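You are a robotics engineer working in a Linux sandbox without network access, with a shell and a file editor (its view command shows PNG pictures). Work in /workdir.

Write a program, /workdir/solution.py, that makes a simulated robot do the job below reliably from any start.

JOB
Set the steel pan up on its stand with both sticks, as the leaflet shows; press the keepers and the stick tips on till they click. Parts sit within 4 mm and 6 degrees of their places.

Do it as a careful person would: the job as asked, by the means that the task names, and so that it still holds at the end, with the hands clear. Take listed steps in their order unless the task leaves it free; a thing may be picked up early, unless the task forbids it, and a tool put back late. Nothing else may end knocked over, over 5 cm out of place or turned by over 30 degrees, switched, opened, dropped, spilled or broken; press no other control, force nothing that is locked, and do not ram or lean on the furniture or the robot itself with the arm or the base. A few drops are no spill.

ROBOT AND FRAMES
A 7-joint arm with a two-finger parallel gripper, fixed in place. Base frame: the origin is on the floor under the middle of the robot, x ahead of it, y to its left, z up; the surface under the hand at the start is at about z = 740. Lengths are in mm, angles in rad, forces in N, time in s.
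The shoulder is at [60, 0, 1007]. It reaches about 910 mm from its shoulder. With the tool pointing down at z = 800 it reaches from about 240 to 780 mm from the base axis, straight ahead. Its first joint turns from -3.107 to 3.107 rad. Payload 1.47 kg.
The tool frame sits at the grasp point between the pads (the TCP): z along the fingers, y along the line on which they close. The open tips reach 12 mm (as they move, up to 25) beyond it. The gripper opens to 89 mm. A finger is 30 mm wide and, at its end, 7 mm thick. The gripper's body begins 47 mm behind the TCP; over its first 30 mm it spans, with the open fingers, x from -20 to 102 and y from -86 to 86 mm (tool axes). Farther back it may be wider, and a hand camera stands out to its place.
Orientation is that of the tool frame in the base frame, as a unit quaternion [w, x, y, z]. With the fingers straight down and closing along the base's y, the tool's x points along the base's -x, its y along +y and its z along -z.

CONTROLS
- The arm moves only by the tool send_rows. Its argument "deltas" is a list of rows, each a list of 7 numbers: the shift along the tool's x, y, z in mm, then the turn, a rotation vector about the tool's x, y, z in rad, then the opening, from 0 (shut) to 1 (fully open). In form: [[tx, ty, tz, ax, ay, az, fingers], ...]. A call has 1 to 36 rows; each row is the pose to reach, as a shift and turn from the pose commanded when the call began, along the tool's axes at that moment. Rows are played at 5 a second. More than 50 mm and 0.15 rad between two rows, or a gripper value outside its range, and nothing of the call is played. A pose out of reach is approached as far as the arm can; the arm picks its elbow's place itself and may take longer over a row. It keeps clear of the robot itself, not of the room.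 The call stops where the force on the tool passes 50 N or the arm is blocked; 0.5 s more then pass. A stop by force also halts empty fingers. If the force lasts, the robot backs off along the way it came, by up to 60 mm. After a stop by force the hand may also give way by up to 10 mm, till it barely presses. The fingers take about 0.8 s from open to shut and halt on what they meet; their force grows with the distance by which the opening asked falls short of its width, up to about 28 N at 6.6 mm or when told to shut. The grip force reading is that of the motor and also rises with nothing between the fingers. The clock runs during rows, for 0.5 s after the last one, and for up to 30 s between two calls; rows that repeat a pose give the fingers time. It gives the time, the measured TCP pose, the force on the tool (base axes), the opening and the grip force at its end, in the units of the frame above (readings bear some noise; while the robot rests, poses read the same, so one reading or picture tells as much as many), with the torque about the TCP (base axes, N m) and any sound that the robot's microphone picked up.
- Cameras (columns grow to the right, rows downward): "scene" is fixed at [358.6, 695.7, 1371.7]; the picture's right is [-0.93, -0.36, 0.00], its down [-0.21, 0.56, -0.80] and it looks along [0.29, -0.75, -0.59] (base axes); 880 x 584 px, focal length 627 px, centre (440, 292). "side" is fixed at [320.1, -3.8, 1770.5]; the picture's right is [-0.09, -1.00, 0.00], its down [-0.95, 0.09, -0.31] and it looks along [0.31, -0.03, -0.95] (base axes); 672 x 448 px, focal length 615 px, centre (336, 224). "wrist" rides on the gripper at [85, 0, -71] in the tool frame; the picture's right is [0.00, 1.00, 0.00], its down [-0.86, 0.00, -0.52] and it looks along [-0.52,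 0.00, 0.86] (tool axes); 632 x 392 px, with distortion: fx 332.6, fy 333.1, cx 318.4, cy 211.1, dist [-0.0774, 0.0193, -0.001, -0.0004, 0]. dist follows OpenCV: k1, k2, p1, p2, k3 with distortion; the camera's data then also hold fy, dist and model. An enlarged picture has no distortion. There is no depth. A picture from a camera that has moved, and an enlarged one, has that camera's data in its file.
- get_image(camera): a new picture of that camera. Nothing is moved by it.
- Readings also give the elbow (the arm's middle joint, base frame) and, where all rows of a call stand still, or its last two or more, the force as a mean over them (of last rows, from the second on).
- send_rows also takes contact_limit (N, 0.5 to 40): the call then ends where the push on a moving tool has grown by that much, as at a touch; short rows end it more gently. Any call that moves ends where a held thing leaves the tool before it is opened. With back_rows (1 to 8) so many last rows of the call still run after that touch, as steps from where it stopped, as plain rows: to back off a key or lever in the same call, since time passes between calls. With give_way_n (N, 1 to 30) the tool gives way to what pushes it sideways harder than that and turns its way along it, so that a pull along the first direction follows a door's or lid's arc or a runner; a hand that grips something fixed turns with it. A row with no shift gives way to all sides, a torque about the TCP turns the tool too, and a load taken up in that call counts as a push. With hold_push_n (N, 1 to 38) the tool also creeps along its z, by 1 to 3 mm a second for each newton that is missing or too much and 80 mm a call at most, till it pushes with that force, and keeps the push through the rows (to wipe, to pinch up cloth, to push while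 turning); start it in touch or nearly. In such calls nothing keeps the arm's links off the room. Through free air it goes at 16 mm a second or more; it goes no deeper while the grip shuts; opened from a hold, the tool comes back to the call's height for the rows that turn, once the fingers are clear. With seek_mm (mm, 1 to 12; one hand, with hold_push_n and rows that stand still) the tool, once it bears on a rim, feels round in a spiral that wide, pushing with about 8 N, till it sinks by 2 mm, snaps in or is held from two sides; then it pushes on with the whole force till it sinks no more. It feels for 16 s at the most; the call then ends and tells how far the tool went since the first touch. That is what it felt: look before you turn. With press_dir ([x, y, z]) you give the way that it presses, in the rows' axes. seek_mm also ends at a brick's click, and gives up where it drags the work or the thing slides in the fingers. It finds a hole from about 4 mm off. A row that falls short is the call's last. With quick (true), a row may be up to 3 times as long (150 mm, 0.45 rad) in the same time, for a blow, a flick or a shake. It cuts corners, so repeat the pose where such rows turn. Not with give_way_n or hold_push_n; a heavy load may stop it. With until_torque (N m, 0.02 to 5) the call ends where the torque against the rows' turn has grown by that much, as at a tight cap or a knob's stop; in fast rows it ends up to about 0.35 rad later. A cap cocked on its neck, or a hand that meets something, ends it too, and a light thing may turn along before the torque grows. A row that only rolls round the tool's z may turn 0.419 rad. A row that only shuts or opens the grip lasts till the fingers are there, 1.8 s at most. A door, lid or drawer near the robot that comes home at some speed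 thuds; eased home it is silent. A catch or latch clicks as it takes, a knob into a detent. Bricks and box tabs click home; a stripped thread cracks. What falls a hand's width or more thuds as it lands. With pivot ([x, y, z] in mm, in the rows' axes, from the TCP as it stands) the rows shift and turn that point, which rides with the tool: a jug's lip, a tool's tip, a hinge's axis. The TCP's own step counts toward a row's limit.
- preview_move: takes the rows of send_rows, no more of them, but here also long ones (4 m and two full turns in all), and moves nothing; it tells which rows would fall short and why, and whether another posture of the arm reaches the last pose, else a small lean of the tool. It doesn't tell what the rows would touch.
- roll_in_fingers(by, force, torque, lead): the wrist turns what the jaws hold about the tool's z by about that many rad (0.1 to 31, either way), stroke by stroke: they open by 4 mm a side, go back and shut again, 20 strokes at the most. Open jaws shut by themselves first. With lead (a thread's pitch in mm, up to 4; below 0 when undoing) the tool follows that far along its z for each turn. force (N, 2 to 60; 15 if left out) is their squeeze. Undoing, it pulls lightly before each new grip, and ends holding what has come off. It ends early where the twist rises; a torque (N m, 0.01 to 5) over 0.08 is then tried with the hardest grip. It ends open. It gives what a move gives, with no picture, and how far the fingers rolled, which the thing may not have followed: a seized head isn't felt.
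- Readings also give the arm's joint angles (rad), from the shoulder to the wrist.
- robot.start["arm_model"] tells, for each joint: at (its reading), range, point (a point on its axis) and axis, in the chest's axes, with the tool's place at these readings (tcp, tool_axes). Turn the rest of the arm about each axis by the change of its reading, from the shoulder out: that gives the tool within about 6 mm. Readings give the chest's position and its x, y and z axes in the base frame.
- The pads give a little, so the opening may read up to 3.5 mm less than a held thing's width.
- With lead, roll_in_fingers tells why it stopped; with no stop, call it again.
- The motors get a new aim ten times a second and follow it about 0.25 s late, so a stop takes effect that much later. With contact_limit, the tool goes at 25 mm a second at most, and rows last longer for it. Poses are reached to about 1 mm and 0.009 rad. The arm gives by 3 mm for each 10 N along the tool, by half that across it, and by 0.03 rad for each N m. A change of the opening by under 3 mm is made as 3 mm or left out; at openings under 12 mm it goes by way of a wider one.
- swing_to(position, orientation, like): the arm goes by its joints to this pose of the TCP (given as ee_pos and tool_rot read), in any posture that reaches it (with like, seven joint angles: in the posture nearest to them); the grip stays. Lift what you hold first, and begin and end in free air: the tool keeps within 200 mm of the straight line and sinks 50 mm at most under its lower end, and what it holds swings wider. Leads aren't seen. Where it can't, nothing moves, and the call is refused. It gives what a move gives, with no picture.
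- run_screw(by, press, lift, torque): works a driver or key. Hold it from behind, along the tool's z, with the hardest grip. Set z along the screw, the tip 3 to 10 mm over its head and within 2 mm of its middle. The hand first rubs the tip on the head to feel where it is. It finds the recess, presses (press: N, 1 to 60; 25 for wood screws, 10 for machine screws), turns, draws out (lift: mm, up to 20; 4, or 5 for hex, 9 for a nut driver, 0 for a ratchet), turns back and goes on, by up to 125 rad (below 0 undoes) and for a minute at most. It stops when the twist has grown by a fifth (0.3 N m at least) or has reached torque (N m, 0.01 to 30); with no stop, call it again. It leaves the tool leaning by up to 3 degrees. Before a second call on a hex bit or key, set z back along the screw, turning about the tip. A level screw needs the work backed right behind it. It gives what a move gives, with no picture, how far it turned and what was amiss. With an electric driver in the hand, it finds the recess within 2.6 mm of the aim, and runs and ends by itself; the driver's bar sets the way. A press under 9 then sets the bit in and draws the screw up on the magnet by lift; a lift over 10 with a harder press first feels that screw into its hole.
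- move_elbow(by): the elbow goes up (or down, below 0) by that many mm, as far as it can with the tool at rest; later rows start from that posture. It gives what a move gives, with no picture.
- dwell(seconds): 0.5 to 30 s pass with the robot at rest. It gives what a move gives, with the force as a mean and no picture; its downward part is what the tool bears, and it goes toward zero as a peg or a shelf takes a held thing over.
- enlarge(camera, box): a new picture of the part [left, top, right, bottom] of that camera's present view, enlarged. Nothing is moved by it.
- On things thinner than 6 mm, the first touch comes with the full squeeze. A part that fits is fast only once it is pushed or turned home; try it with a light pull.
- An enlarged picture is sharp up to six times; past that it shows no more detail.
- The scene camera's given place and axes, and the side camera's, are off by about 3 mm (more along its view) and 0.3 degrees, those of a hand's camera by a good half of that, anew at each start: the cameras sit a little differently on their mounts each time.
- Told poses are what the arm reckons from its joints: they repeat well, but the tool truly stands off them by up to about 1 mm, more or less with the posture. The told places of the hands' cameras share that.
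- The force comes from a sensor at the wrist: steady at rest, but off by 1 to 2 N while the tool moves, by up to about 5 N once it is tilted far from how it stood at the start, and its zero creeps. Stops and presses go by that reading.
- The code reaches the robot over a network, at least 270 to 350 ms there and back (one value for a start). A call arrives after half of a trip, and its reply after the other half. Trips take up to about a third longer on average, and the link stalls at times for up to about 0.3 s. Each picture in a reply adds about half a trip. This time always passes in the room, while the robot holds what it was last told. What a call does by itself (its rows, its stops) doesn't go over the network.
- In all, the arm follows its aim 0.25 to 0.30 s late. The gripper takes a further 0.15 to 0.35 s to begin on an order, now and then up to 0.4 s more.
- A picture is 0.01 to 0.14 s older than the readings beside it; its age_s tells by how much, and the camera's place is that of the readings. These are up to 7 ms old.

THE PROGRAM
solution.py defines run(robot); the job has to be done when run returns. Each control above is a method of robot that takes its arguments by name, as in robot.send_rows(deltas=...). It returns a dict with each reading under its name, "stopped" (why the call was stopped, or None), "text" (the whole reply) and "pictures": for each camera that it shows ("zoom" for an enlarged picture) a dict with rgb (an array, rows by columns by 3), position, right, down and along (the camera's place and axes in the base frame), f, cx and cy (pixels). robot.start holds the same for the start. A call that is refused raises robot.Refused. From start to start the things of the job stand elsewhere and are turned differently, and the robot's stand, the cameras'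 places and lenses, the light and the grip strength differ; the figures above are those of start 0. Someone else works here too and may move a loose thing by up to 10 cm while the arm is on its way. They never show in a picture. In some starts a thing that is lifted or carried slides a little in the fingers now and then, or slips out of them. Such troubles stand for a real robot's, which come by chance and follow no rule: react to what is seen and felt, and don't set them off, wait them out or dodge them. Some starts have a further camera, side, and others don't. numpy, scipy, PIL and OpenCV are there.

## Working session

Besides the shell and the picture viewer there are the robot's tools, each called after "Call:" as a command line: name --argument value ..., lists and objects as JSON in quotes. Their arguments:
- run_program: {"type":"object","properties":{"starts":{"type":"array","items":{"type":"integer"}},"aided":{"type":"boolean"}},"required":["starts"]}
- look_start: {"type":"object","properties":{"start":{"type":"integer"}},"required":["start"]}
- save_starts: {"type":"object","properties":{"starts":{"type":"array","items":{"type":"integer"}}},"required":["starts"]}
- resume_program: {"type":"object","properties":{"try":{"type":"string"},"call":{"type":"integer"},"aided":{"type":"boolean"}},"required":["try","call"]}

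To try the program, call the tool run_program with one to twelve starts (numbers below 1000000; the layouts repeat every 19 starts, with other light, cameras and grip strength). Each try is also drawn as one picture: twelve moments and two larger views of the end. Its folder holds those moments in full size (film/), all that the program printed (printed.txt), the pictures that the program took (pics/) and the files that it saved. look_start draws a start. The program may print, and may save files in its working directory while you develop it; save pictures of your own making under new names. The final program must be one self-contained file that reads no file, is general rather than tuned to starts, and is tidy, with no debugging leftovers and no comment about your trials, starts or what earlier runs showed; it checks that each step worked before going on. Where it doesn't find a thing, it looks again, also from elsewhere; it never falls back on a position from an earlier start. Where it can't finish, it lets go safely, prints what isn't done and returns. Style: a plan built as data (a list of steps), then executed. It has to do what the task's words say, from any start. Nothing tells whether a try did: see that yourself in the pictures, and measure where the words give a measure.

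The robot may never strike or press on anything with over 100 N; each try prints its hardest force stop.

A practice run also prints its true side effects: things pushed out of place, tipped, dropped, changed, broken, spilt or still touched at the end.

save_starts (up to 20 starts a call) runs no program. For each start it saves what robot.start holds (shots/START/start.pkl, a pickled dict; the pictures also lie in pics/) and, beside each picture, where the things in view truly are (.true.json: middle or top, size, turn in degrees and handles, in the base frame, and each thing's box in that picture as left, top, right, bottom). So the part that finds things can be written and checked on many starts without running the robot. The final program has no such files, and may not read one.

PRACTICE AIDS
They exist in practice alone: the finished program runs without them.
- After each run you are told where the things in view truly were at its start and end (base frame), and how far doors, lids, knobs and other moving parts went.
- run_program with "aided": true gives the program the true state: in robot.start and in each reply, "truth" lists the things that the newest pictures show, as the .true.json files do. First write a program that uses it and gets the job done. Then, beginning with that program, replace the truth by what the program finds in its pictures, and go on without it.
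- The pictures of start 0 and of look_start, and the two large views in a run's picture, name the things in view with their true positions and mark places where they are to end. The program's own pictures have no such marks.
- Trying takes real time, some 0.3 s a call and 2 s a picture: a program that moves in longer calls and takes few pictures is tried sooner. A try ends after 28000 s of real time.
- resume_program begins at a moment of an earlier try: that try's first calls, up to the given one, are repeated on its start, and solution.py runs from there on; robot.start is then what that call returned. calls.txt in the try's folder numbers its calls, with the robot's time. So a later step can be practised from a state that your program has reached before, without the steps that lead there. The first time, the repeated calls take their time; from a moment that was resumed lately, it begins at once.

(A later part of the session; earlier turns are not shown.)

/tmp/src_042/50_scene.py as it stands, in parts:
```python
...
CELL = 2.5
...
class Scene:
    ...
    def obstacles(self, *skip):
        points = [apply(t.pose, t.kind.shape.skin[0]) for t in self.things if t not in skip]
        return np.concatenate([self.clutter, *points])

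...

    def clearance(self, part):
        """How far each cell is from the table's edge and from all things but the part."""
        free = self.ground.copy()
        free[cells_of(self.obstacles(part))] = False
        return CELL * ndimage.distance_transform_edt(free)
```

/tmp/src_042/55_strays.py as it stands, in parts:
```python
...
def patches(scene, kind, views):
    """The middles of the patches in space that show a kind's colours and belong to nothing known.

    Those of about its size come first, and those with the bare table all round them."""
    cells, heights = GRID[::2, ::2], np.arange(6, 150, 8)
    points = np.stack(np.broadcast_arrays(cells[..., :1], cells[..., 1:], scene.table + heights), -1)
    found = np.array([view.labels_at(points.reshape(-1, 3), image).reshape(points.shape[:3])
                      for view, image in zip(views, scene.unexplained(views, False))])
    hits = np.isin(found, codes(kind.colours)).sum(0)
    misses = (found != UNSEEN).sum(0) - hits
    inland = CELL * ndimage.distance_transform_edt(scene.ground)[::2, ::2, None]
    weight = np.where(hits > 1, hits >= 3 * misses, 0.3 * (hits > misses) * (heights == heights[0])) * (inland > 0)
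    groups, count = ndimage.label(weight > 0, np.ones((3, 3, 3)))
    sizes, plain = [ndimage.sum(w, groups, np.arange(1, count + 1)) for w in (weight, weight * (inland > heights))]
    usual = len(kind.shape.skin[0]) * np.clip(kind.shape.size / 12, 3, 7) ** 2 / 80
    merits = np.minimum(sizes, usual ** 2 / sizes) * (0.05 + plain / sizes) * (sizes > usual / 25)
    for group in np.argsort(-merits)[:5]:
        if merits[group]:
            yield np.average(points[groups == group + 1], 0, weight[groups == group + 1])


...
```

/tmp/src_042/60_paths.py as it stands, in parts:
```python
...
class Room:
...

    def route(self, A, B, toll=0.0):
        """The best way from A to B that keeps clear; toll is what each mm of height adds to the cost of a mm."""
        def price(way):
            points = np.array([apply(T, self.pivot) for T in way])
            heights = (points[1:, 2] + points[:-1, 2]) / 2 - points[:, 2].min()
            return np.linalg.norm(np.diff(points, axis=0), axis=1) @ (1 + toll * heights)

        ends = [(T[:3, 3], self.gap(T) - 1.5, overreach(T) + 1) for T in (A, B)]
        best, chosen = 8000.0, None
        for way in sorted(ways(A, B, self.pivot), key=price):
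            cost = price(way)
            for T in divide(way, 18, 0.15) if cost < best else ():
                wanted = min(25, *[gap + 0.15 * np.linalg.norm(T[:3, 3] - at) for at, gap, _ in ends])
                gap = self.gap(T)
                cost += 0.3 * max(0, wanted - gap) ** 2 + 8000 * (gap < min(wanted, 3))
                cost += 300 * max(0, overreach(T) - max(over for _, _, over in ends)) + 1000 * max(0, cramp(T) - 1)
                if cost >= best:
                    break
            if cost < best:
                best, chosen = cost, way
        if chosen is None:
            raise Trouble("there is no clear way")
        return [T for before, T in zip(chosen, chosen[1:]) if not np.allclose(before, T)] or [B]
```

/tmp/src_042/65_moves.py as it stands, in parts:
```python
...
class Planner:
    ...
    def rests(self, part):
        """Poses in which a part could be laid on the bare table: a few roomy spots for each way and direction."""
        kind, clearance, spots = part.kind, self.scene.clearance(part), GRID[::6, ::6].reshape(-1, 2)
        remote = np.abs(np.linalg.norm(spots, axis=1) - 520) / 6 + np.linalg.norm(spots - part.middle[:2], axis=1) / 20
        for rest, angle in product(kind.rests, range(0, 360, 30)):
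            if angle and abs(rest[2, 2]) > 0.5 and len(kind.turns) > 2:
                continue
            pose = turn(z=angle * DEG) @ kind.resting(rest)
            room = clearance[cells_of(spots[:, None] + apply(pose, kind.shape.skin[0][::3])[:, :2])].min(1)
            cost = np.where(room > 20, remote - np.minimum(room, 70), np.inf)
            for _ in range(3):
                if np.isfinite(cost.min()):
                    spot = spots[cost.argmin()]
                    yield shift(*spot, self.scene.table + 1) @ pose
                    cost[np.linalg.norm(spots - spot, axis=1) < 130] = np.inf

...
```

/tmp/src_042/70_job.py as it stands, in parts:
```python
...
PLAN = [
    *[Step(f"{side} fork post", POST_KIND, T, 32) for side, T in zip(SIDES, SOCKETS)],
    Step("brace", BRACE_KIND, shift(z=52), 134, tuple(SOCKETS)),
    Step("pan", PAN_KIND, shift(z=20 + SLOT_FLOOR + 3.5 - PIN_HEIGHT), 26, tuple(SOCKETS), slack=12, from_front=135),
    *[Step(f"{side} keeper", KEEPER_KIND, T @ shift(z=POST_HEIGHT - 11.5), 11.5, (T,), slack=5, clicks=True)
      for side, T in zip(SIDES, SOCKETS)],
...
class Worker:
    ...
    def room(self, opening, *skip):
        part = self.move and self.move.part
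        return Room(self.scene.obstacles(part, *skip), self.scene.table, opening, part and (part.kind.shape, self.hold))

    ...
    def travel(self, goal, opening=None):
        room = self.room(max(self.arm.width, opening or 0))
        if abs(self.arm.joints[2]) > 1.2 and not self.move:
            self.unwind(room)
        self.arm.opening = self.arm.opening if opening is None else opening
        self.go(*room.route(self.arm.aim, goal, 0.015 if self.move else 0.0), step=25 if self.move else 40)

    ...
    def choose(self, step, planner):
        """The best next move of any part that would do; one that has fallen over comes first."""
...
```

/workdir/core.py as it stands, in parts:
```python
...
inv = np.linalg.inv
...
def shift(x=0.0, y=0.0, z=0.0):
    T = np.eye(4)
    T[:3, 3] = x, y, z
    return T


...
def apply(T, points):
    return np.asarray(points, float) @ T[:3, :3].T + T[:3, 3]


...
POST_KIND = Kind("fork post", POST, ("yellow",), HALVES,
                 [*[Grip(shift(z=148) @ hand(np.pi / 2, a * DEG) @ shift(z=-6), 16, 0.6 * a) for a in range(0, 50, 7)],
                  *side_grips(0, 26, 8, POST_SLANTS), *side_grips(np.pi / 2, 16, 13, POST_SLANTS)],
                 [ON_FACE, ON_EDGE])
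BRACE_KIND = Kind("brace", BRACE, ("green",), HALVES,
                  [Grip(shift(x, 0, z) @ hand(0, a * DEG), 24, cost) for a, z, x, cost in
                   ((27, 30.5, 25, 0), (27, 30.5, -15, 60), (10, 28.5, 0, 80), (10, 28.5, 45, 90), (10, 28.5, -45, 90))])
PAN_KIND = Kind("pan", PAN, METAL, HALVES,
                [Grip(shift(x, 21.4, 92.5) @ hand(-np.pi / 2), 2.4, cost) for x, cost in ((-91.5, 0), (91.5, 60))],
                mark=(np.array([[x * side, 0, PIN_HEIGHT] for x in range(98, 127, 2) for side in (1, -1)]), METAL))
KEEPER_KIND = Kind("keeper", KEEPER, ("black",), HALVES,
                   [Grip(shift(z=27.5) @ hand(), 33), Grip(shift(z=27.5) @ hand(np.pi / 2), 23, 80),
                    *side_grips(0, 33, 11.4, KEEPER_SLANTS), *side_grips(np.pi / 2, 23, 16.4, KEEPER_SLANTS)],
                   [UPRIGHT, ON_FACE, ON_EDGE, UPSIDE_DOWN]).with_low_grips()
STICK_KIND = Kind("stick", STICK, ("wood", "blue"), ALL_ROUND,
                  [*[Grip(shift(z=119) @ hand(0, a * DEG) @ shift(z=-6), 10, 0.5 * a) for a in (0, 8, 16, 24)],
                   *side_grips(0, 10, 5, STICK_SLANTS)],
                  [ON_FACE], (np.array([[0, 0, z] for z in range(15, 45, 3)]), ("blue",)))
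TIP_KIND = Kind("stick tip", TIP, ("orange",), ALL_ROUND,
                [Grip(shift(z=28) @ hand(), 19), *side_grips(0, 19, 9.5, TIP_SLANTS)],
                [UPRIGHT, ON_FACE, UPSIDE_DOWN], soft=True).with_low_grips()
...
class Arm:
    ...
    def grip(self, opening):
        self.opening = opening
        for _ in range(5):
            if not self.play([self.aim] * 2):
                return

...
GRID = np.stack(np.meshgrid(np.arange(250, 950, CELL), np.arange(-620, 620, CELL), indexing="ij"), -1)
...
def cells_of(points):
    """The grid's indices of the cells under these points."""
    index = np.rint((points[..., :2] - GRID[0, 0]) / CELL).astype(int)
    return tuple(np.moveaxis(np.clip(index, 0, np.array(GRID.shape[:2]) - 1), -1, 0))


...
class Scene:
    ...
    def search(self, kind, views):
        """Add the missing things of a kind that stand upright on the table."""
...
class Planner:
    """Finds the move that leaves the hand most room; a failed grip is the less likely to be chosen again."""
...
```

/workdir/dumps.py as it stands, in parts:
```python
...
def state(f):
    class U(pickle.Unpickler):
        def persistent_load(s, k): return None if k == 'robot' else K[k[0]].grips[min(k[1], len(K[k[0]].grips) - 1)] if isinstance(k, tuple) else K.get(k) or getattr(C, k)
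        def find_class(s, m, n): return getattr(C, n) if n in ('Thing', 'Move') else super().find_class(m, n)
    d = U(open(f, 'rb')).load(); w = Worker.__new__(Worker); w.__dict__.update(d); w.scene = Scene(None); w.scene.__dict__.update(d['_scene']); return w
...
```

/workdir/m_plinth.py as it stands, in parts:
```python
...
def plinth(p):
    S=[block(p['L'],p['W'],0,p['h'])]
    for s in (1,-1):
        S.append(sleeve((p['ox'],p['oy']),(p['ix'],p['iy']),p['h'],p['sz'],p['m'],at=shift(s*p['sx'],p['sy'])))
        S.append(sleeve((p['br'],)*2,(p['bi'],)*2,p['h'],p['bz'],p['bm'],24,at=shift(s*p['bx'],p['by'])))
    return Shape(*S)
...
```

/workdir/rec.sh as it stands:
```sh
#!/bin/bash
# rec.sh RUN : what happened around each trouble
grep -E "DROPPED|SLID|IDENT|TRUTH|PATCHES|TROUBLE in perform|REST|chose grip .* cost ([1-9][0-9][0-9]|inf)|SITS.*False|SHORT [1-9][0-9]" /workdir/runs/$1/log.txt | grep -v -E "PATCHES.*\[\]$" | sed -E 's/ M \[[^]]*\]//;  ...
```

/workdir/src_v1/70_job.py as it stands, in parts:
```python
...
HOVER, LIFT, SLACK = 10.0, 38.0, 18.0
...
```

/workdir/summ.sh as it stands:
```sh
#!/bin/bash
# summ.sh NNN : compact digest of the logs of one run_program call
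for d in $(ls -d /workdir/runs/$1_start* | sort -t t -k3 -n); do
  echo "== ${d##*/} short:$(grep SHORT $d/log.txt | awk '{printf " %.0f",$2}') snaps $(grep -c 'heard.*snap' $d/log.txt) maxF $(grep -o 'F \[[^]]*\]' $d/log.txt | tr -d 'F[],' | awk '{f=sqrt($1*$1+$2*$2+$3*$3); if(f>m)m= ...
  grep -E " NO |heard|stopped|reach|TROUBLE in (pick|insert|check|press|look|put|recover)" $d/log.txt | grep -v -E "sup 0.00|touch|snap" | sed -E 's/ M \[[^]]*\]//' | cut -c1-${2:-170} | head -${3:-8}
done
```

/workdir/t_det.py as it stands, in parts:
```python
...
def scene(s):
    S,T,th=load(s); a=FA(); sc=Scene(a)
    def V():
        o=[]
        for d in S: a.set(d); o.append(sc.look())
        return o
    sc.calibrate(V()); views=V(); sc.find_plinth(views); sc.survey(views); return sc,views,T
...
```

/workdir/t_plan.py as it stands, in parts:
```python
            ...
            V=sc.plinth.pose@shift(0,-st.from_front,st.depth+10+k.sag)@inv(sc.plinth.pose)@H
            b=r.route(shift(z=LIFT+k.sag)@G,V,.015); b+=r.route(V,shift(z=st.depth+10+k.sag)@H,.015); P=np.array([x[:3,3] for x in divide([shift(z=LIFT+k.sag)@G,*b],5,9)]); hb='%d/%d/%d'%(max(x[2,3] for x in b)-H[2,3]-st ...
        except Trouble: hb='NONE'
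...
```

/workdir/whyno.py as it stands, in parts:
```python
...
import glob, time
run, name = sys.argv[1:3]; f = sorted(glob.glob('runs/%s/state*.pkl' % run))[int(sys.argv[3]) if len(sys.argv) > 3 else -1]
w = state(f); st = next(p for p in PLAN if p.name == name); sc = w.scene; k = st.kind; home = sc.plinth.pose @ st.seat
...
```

```bash
cd /workdir; ./summ.sh 042 150 5; grep -h SLID runs/042*/log.txt | cut -c1-120; grep -h PUSHED runs/042*/log.txt | awk '{printf "%s%s ", substr($2,1,1), $3}'
```

```text
== 042_start71 short: -1 -2 -2 -1 0 -0 -0 -1 9 10 snaps 4 maxF 5
  TROUBLE in pick the keeper is not where it was
  mv 434s [481.6, 204.5, 768.4] F [0.5, 0.1, 0.2] w 25.1 0.7 j [ 0.4  0.  -0.   0.6 -0.1] stopped in row 2: the held thing left the tool; the commande
== 042_start74 short: -0 28 28 30 -0 -0 -0 1 -0 -0 -1 11 12 snaps 4 maxF 5
  mv 86s [657.1, 314.9, 976.6] F [-0.3, 0.0, -0.3] w 0.0 21.5 j [ 0.3  0.3 -0.6  0.8  1. ] stopped in row 5: the held thing left the tool; the command
  TROUBLE in insert the fork post has left the fingers
== 042_start78 short: 1 -1 -2 0 2 0 -1 -1 10 12 snaps 4 maxF 5
== 042_start82 short: -1 -0 -0 1 0 -0 25 -0 -1 10 14 snaps 4 maxF 5
== 042_start90 short: -0 -2 -1 0 2 1 26 -0 -0 12 12 snaps 4 maxF 5
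  TROUBLE in pick the brace is not where it was
  mv 215s [439.5, -355.1, 904.0] F [0.3, 0.4, 0.0] w 0.0 22.8 j [-0.7 -0.1  0.   1.   0.1] stopped in row 7: the held thing left the tool; the command
  TROUBLE in insert the pan has left the fingers
  mv 515s [310.1, 92.0, 822.4] F [-0.6, 0.4, 0.7] w 16.3 0.1 j [ 0.   0.4  0.3  0.7 -0.3] stopped in row 11: the held thing left the tool; the command
  TROUBLE in insert the stick tip has left the fingers
== 042_start93 short: -1 -0 -0 0 2 1 -0 -0 12 12 snaps 4 maxF 5
== 042_start112 short: 1 -1 -0 -2 -0 0 -1 0 11 12 snaps 4 maxF 5
== 042_start131 short: -1 1 -1 2 1 0 -1 -0 12 10 snaps 4 maxF 5
  TROUBLE in pick the stick tip is not where it was
  mv 417s [466.4, 140.6, 767.8] F [-0.2, 0.1, -0.3] w 18.3 5.5 j [ 0.1  0.2 -0.1  0.5 -1. ] stopped in row 2: the held thing left the tool; the comman
  HELD 23 pan 0.79/90 0.99/151 0.98/151 0.78/94 SLID [-0.09  0.06  6.64 -0.01 -0.02 -0.  ]
  HELD 62 stick tip 0.37/-6 1.00/11 1.00/9 0.53/2 SLID [-0.04 -0.11  3.36 -0.   -0.01 -0.  ]
  HELD 71 stick tip 0.68/7 1.00/17 0.44/-5 1.00/16 SLID [-0.38 -0.45  2.21  0.   -0.01  0.  ]
  HELD 61 stick tip 0.85/11 1.00/19 0.47/-3 1.00/16 SLID [-0.21 -0.72  3.15  0.   -0.    0.  ]
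  HELD 13 fork post 0.90/20 0.83/10 0.85/35 0.86/38 SLID [-6.   -0.61 18.63 -0.    0.01  0.  ]
  HELD 46 keeper 0.96/11 0.91/24 1.00/30 SLID [-0.9  -0.53 -1.43  0.    0.04  0.  ]
T-0.4 T2.9 T3.8 T3.5 T-2.6 T3.5 T-0.4 T4.0 T-1.1 T4.6 T-1.0 T2.1 T4.6 T4.1 T5.1 T4.4 
```

```bash
cd /workdir && grep -A3 "INSERT right stick tip" runs/042_start90/log.txt | head -3 | cut -c1-200; ./rec.sh 042_start90 130 | grep -A3 "tip has left" | tail -3;  ./rec.sh 021_start14 130 | grep -A6 "tip has left" | tail -4; for d in runs/042*; do grep -A1 -E "INSERT right (stick tip|keeper)" $d/log.txt | grep route | python3 -c "
import sys,re
print([min(p[0] for p in eval(re.search(r'\[\[.*\]\]',l).group())) for l in sys.stdin], end=' ')"; done; for n in 74 82 90; do grep -E "INSERT|HELD|SHORT|see.*plinth" runs/042_start$n/log.txt | grep -B5 -A3 -m1 "SHORT 2[0-9]" | cut -c1-130 | sed -E 's/ +/ /g'; done
```

```text
INSERT right stick tip cpu 35
  route [[293, 113, 813], [530, -171, 948]] gap 15
  mv 515s [310.1, 92.0, 822.4] F [-0.6, 0.4, 0.7] M [-0.09, -0.09, 0.01] w 16.3 0.1 j [ 0.   0.4  0.3  0.7 -0.3] stopped in row 11: the held thing left the tool; the commanded pose is now the measured
 PATCHES stick tip [[309, 80, 750], [585, -116, 838], [559, -82, 746], [565, 75, 838], [575, -100, 814]]
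 IDENT [77, 78, 79, 80] stick tip near [309 80 750] -> (([308.1, 78.9, 749.5]), 'up', ([-1., 0., 0]), 'z axis', ([0.82, 0.57, 0 ])
 chose grip 3 cost 166 [312 82 770] tilt 35 cam -0.6 j [0.1 1.1 0.1] over 0 -> seat [ 517 -185 894] tilt 55 cam +0.8 j [1.2 1.1 2.
 IDENT [74, 75, 76, 77] stick tip near [702 340 766] -> None 1.4s 0.42/-19 0.47/-20 0.44/-16 0.48/-13 0.65/2 0.54/2 0.40/-23
 IDENT [78, 79, 80, 81] stick tip near [708 385 778] -> None 1.3s 0.46/-17 0.59/4 0.42/-9 0.63/8 0.45/-7 0.58/18
 PATCHES stick tip [[714, 399, 763], [438, 465, 751], [709, 343, 760]]
 IDENT [87, 88, 89, 90] stick tip near [714 399 763] -> None 1.6s 0.42/-19 0.37/-27 0.64/9 0.37/-35 0.33/-42 0.44/-25 0.32/-38 0.3
[432, 452] [432, 486] [435, 293] [432, 453] [366, 336] [489, 386] [436, 293, 517] [433, 453] INSERT left fork post cpu 11
INSERT left fork post cpu 20
 HELD 27 fork post 1.00/48 1.00/50 1.00/47 0.76/22 
 HELD 28 fork post 1.00/53 0.93/46 0.95/46 0.94/36 
 HELD 29 fork post 0.91/45 1.00/47 0.95/46 0.86/35 
 SHORT 28.1
 HELD 30 fork post 0.96/46 0.98/45 0.91/33 0.89/34 
 SHORT 27.8
 HELD 31 fork post 0.96/44 0.98/45 0.91/41 0.94/36 
INSERT right stick cpu 22
 HELD 45 stick 1.00/19 1.00/19 0.89/17 0.88/15 
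 see [45] plinth OK [-0.8 1.3 -0.2] [-0. 0. 0.3] sup 0.94 col 0.62 at [605.1 -30.6 740. ]
 HELD 46 stick 0.99/18 0.95/18 0.93/22 0.92/15 
 see [46] plinth OK [-0.2 -0.2 -0.2] [-0. 0. 0.] sup 0.99 col 0.80 at [604.9 -30.4 740. ]
 SHORT 25.2
 HELD 47 stick 0.88/15 0.98/18 0.87/20 0.89/15 
 see [47] plinth OK [ 0.2 -0.1 -0.2] [-0. 0. -0.] sup 0.98 col 0.81 at [604.8 -30.7 740. ]
 SHORT -0.5
INSERT right stick cpu 30
 HELD 58 stick 1.00/19 1.00/20 1.00/19 0.87/14 
 see [58] plinth OK [ 0.1 1.3 -0.1] [-0. 0. 0.3] sup 0.98 col 0.67 at [578.2 -25.5 740. ]
 HELD 59 stick 0.95/19 1.00/18 0.94/17 0.85/13 
 see [59] plinth OK [-0.1 -0.2 -0.1] [-0. 0. 0.] sup 0.98 col 0.82 at [578. -25.4 740. ]
 SHORT 26.1
 HELD 60 stick 1.00/20 1.00/19 0.91/17 0.94/15 
 see [60] plinth OK [ 0.2 -0. -0.1] [-0. 0. 0.] sup 0.99 col 0.82 at [577.9 -25.6 740. ]
 SHORT -0.4
```

```bash
cd /workdir && python3 - <<'E'
from dumps import *
import glob
for r in sorted(glob.glob('runs/042*')+glob.glob('runs/037*')):
    fs=sorted(glob.glob(r+'/state*.pkl'),key=lambda f:int(f[f.rindex('e')+1:-4])); out=[]
    for f in (fs[1],fs[-1]):
        try: g=state(f).scene.ground
        except Exception as e: continue
        out.append([int(GRID[np.argmax(g[:,cells_of(np.array([0,y]))[1]]),0,0]) for y in (-150,0,150,300)]+[int(GRID[0,np.nonzero(g[140])[0][i],1]) for i in (0,-1)])
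    print(r[5:],out)
E
```

```text
037_start40 [[320, 380, 320, 380, -617, 570], [320, 380, 320, 380, -617, 570]]
037_start44 [[320, 382, 322, 382, -617, 570], [320, 382, 322, 382, -617, 570]]
037_start52 [[320, 382, 320, 387, -617, 567], [320, 382, 320, 387, -617, 567]]
037_start55 [[322, 377, 322, 380, -617, 570], [262, 260, 262, 262, -617, 607]]
037_start59 [[322, 377, 322, 377, -617, 567], [322, 377, 322, 377, -617, 567]]
037_start63 [[317, 392, 317, 390, -617, 567], [262, 260, 262, 262, -617, 567]]
042_start112 [[325, 390, 325, 385, -617, 567], [325, 390, 325, 385, -617, 567]]
042_start131 [[325, 382, 320, 385, -617, 570], [320, 382, 320, 385, -617, 570]]
042_start71 [[322, 377, 325, 377, -617, 567], [322, 377, 325, 377, -617, 567]]
042_start74 [[325, 387, 322, 387, -617, 570], [262, 260, 262, 262, -617, 570]]
042_start78 [[320, 385, 320, 382, -617, 570], [320, 385, 320, 382, -617, 570]]
042_start82 [[325, 380, 320, 380, -617, 567], [325, 380, 320, 380, -617, 567]]
042_start90 [[325, 382, 322, 382, -617, 570], [265, 260, 262, 262, -617, 572]]
042_start93 [[325, 380, 325, 377, -617, 572], [325, 380, 325, 377, -617, 572]]
```

```bash
cd /workdir && cat > ed.py <<'E'
def sub(p, *pairs):
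    s=open(p).read()
    for a,b in pairs:
        assert s.count(a)==1,(p,a,s.count(a)); s=s.replace(a,b)
    open(p,'w').write(s)
def between(p, a, b):
    s=open(p).read(); i=s.index(a); return s[i:s.index(b,i)]
E
python3 - <<'E'
from ed import *
p='src/60_paths.py'
sub(p,(between(p,"    def route(self","        ends = ["),'''    def route(self, A, B, inland=None):
        """The best way from A to B that keeps clear; given the table's map, it also keeps low and away from the edge."""
        def price(way):
            points = np.array([apply(T, self.pivot) for T in way])
            along, toll = np.linspace(points[:-1], points[1:], 8), np.zeros((8, len(way) - 1))
            if inland is not None:
                toll += 0.015 * (along[..., 2] - points[:, 2].min()) + np.maximum(100 - inland[cells_of(along)], 0) ** 2 / 1800
            return np.linalg.norm(np.diff(points, axis=0), axis=1) @ (1 + toll.mean(0))

'''))
sub('src/70_job.py',("goal, 0.015 if self.move else 0.0)","goal, self.scene.clearance() if self.move else None)"))
sub('src/55_strays.py',("CELL * ndimage.distance_transform_edt(scene.ground)[::2, ::2, None]","scene.clearance()[::2, ::2, None]"))
sub('src/65_moves.py',("self.scene.clearance(part)","self.scene.clearance(self.scene.obstacles(part))"))
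p='src/50_scene.py'; s=open(p).read()
sub(p,(s[s.index("    def clearance"):],'''    def clearance(self, points=np.zeros((0, 3))):
        """How far each cell is from the table's edge and from the points."""
        free = self.ground.copy()
        free[cells_of(points)] = False
        return CELL * ndimage.distance_transform_edt(free)
'''))
E
sed -i 's/,\.015)/,sc.clearance())/g; s/P\[:,2\].mean()-G\[2,3\]/P[:,0].min()/' t_plan.py; bash build.sh; (python3 t_plan.py 20 21 22 23 24 25 > /tmp/p1 & python3 t_plan.py 26 27 28 29 30 31 > /tmp/p2; wait; cat /tmp/p1 /tmp/p2 | cut -c1-190)
```

```text
20 11s ost 34/593/540|ost 34/555/380|ace 0/580/305|pan 34/437/490|per 3/482/550|per 3/511/370|ick 103/498/610|ick 34/514/250|tip 6/491/585|tip 6/515/230
21 12s ost 33/579/505|ost 34/553/340|ace 0/571/265|pan 78/423/560|per 3/483/615|per 3/555/370|ick 103/482/565|ick 34/513/255|tip 6/466/520|tip 6/511/290
22 12s ost 34/567/530|ost 34/599/365|ace 0/589/340|pan 78/400/560|per 3/479/565|per 3/601/340|ick 103/513/620|ick 34/568/220|tip 6/519/525|tip 6/527/280
23 13s ost 34/559/520|ost 34/596/340|ace 0/585/265|pan 34/353/525|per 3/487/595|per 3/600/340|ick 103/516/600|ick 34/568/230|tip 26/517/530|tip 6/543/220
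24 12s ost 34/617/510|ost 34/593/330|ace 0/609/240|pan 34/452/445|per 3/499/565|per 3/535/365|ick 103/519/590|ick 34/553/220|tip 6/522/510|tip 6/498/210
25 11s ost 34/629/560|ost 34/578/390|ace 0/611/255|pan 34/474/430|per 3/491/715|per 3/510/440|ick 103/537/625|ick 34/534/265|tip 6/518/565|tip 6/535/245
26 11s ost 33/606/570|ost 34/630/390|ace 0/624/295|pan 34/442/540|per 3/487/460|per 3/486/385|ick 34/487/605|ick 34/600/200|tip 6/515/580|tip 6/508/220
27 13s ost 34/587/535|ost 34/590/380|ace 0/590/310|pan 34/402/475|per 3/485/575|per 3/593/300|ick 103/484/595|ick 34/555/230|tip 26/550/535|tip 6/514/210
28 12s ost 34/616/540|ost 34/543/380|ace 0/589/360|pan 33/462/515|per 3/472/625|per 3/467/360|ick 103/529/590|ick 34/496/290|tip 6/456/605|tip 6/497/295
29 12s ost 34/638/530|ost 34/629/330|ace 0/636/330|pan 34/483/460|per 3/496/635|per 3/488/310|ick 34/473/625|ick 34/590/195|tip 6/486/425|tip 6/522/270
30 12s ost 34/600/510|ost 34/581/335|ace 0/594/285|pan 34/444/490|per 3/528/655|per 3/544/270|ick 103/502/595|ick 34/542/240|tip 6/501/600|tip 6/542/245
31 11s ost 34/583/510|ost 34/582/320|ace 0/584/250|pan 34/428/440|per 3/483/530|per 3/513/295|ick 103/483/585|ick 34/544/210|tip 6/477/580|tip 6/545/245
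```

```bash
cd /workdir && python3 - <<'E'
from ed import *
p='src/60_paths.py'
sub(p,(between(p,"    def route(self","        ends = ["),'''    def route(self, A, B, clearance=None):
        """The best way from A to B that keeps clear; given a map of clearance, it keeps low over the open table."""
        def price(way):
            points = np.array([apply(T, self.pivot) for T in way])
            along, toll = np.linspace(points[:-1], points[1:], 12), np.zeros((12, len(way) - 1))
            if clearance is not None:
                toll += 0.015 * (along[..., 2] - points[:, 2].min())
                toll += np.maximum(60 - clearance[cells_of(along)], 0) ** 2 / 900
            return np.linalg.norm(np.diff(points, axis=0), axis=1) @ (1 + toll.mean(0))

'''))
sub('src/70_job.py',("self.scene.clearance() if self.move","self.scene.clearance(room.points) if self.move"))
E
sed -i 's/sc.clearance()/sc.clearance(r.points)/g' t_plan.py; bash build.sh; (python3 t_plan.py 20 21 22 23 24 25 > /tmp/p1 & python3 t_plan.py 26 27 28 29 30 31 > /tmp/p2; wait; cat /tmp/p1 /tmp/p2 | cut -c1-190)
cat > t_route.py <<'E'
from t_det import *
ims=[]
for s in map(int,sys.argv[1:]):
    sc,views,T=scene(s); w=Worker.__new__(Worker); w.scene=sc; w.move=None; lines=[]; P0=sc.obstacles()
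    for st in PLAN:
        m=w.choose(st,Planner(sc)); part=m.part; G=part.pose@m.start_turn@m.grip.pose; k=st.kind
        w.move,w.hold=m,inv(m.grip.pose); H=sc.plinth.pose@st.seat@m.end_turn@m.grip.pose; r=w.room(m.grip.width); A=shift(z=LIFT+k.sag)@G; c=sc.clearance(r.points)
        V=sc.plinth.pose@shift(0,-st.from_front,st.depth+10+k.sag)@inv(sc.plinth.pose)@H
        b=r.route(A,V,c); b+=r.route(V,shift(z=st.depth+10+k.sag)@H,c); lines.append((k,np.array([apply(x,r.pivot) for x in [A,*b]])))
        w.move=None; part.pose=H@inv(m.grip.pose); part.seat=st.seat
    im=np.full((300,560,3),200,np.uint8); px=lambda p:np.c_[(560-p[:,1])/2,(880-p[:,0])/2].astype(np.int32)
    for q in px(GRID[sc.ground]): cv2.circle(im,tuple(map(int,q)),1,(255,255,255),-1)
    for q in px(np.r_[P0,sc.obstacles()]): cv2.circle(im,tuple(map(int,q)),1,(150,150,150),-1)
    for k,l in lines: cv2.polylines(im,[px(l)],False,{POST_KIND:(0,200,200),BRACE_KIND:(0,160,0),PAN_KIND:(0,0,255),KEEPER_KIND:(0,0,0),STICK_KIND:(255,0,0),TIP_KIND:(0,120,255)}[k],1,cv2.LINE_AA)
    ims.append(im)
cv2.imwrite('/tmp/a.png',np.vstack([np.hstack(ims[i:i+3]) for i in range(0,len(ims),3)]))
E
python3 t_route.py 20 21 22 23 25 28
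```

```text
20 11s ost 34/577/545|ost 34/555/375|ace 0/580/330|pan 34/437/475|per 3/459/640|per 3/459/415|ick 78/433/625|ick 34/514/250|tip 6/428/605|tip 6/515/230
21 11s ost 33/579/485|ost 34/553/350|ace 0/571/265|pan 78/423/555|per 3/425/675|per 3/555/370|ick 78/482/530|ick 34/513/260|tip 6/466/560|tip 6/511/290
22 13s ost 34/433/695|ost 34/599/350|ace 0/589/335|pan 78/417/660|per 3/420/635|per 3/601/340|ick 34/461/595|ick 34/568/230|tip 6/456/510|tip 6/527/280
23 11s ost 34/559/500|ost 34/594/370|ace 0/585/265|pan 34/353/520|per 3/425/600|per 3/582/375|ick 103/452/605|ick 34/568/215|tip 6/452/560|tip 6/543/220
24 12s ost 34/483/670|ost 34/590/360|ace 0/609/240|pan 34/452/445|per 3/483/640|per 3/535/365|ick 78/454/615|ick 34/553/230|tip 6/457/560|tip 6/498/210
25 11s ost 34/629/540|ost 34/578/385|ace 0/611/290|pan 34/474/495|per 3/491/715|per 3/510/440|ick 78/472/645|ick 34/534/275|tip 6/453/555|tip 6/535/245
26 10s ost 33/471/700|ost 34/584/395|ace 0/624/295|pan 34/392/540|per 3/424/535|per 3/486/385|ick 34/487/605|ick 34/576/255|tip 6/454/610|tip 6/508/220
27 11s ost 34/452/700|ost 34/590/370|ace 0/590/310|pan 34/402/470|per 3/424/645|per 3/593/300|ick 34/419/615|ick 34/555/245|tip 26/550/535|tip 6/514/210
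28 13s ost 34/616/520|ost 34/543/380|ace 0/589/335|pan 34/458/425|per 3/472/625|per 3/467/360|ick 78/529/555|ick 34/496/295|tip 6/392/645|tip 6/497/295
29 10s ost 34/504/685|ost 34/629/340|ace 0/636/330|pan 34/483/455|per 3/496/690|per 3/487/360|ick 34/473/625|ick 34/590/210|tip 6/471/405|tip 6/522/270
30 13s ost 34/600/490|ost 34/581/330|ace 0/594/285|pan 34/427/465|per 3/466/710|per 3/544/270|ick 78/502/555|ick 34/542/240|tip 6/435/625|tip 6/542/245
31 13s ost 34/583/495|ost 34/582/320|ace 0/584/250|pan 34/428/435|per 3/452/570|per 3/540/315|ick 78/483/590|ick 34/544/220|tip 6/411/650|tip 6/545/245
```

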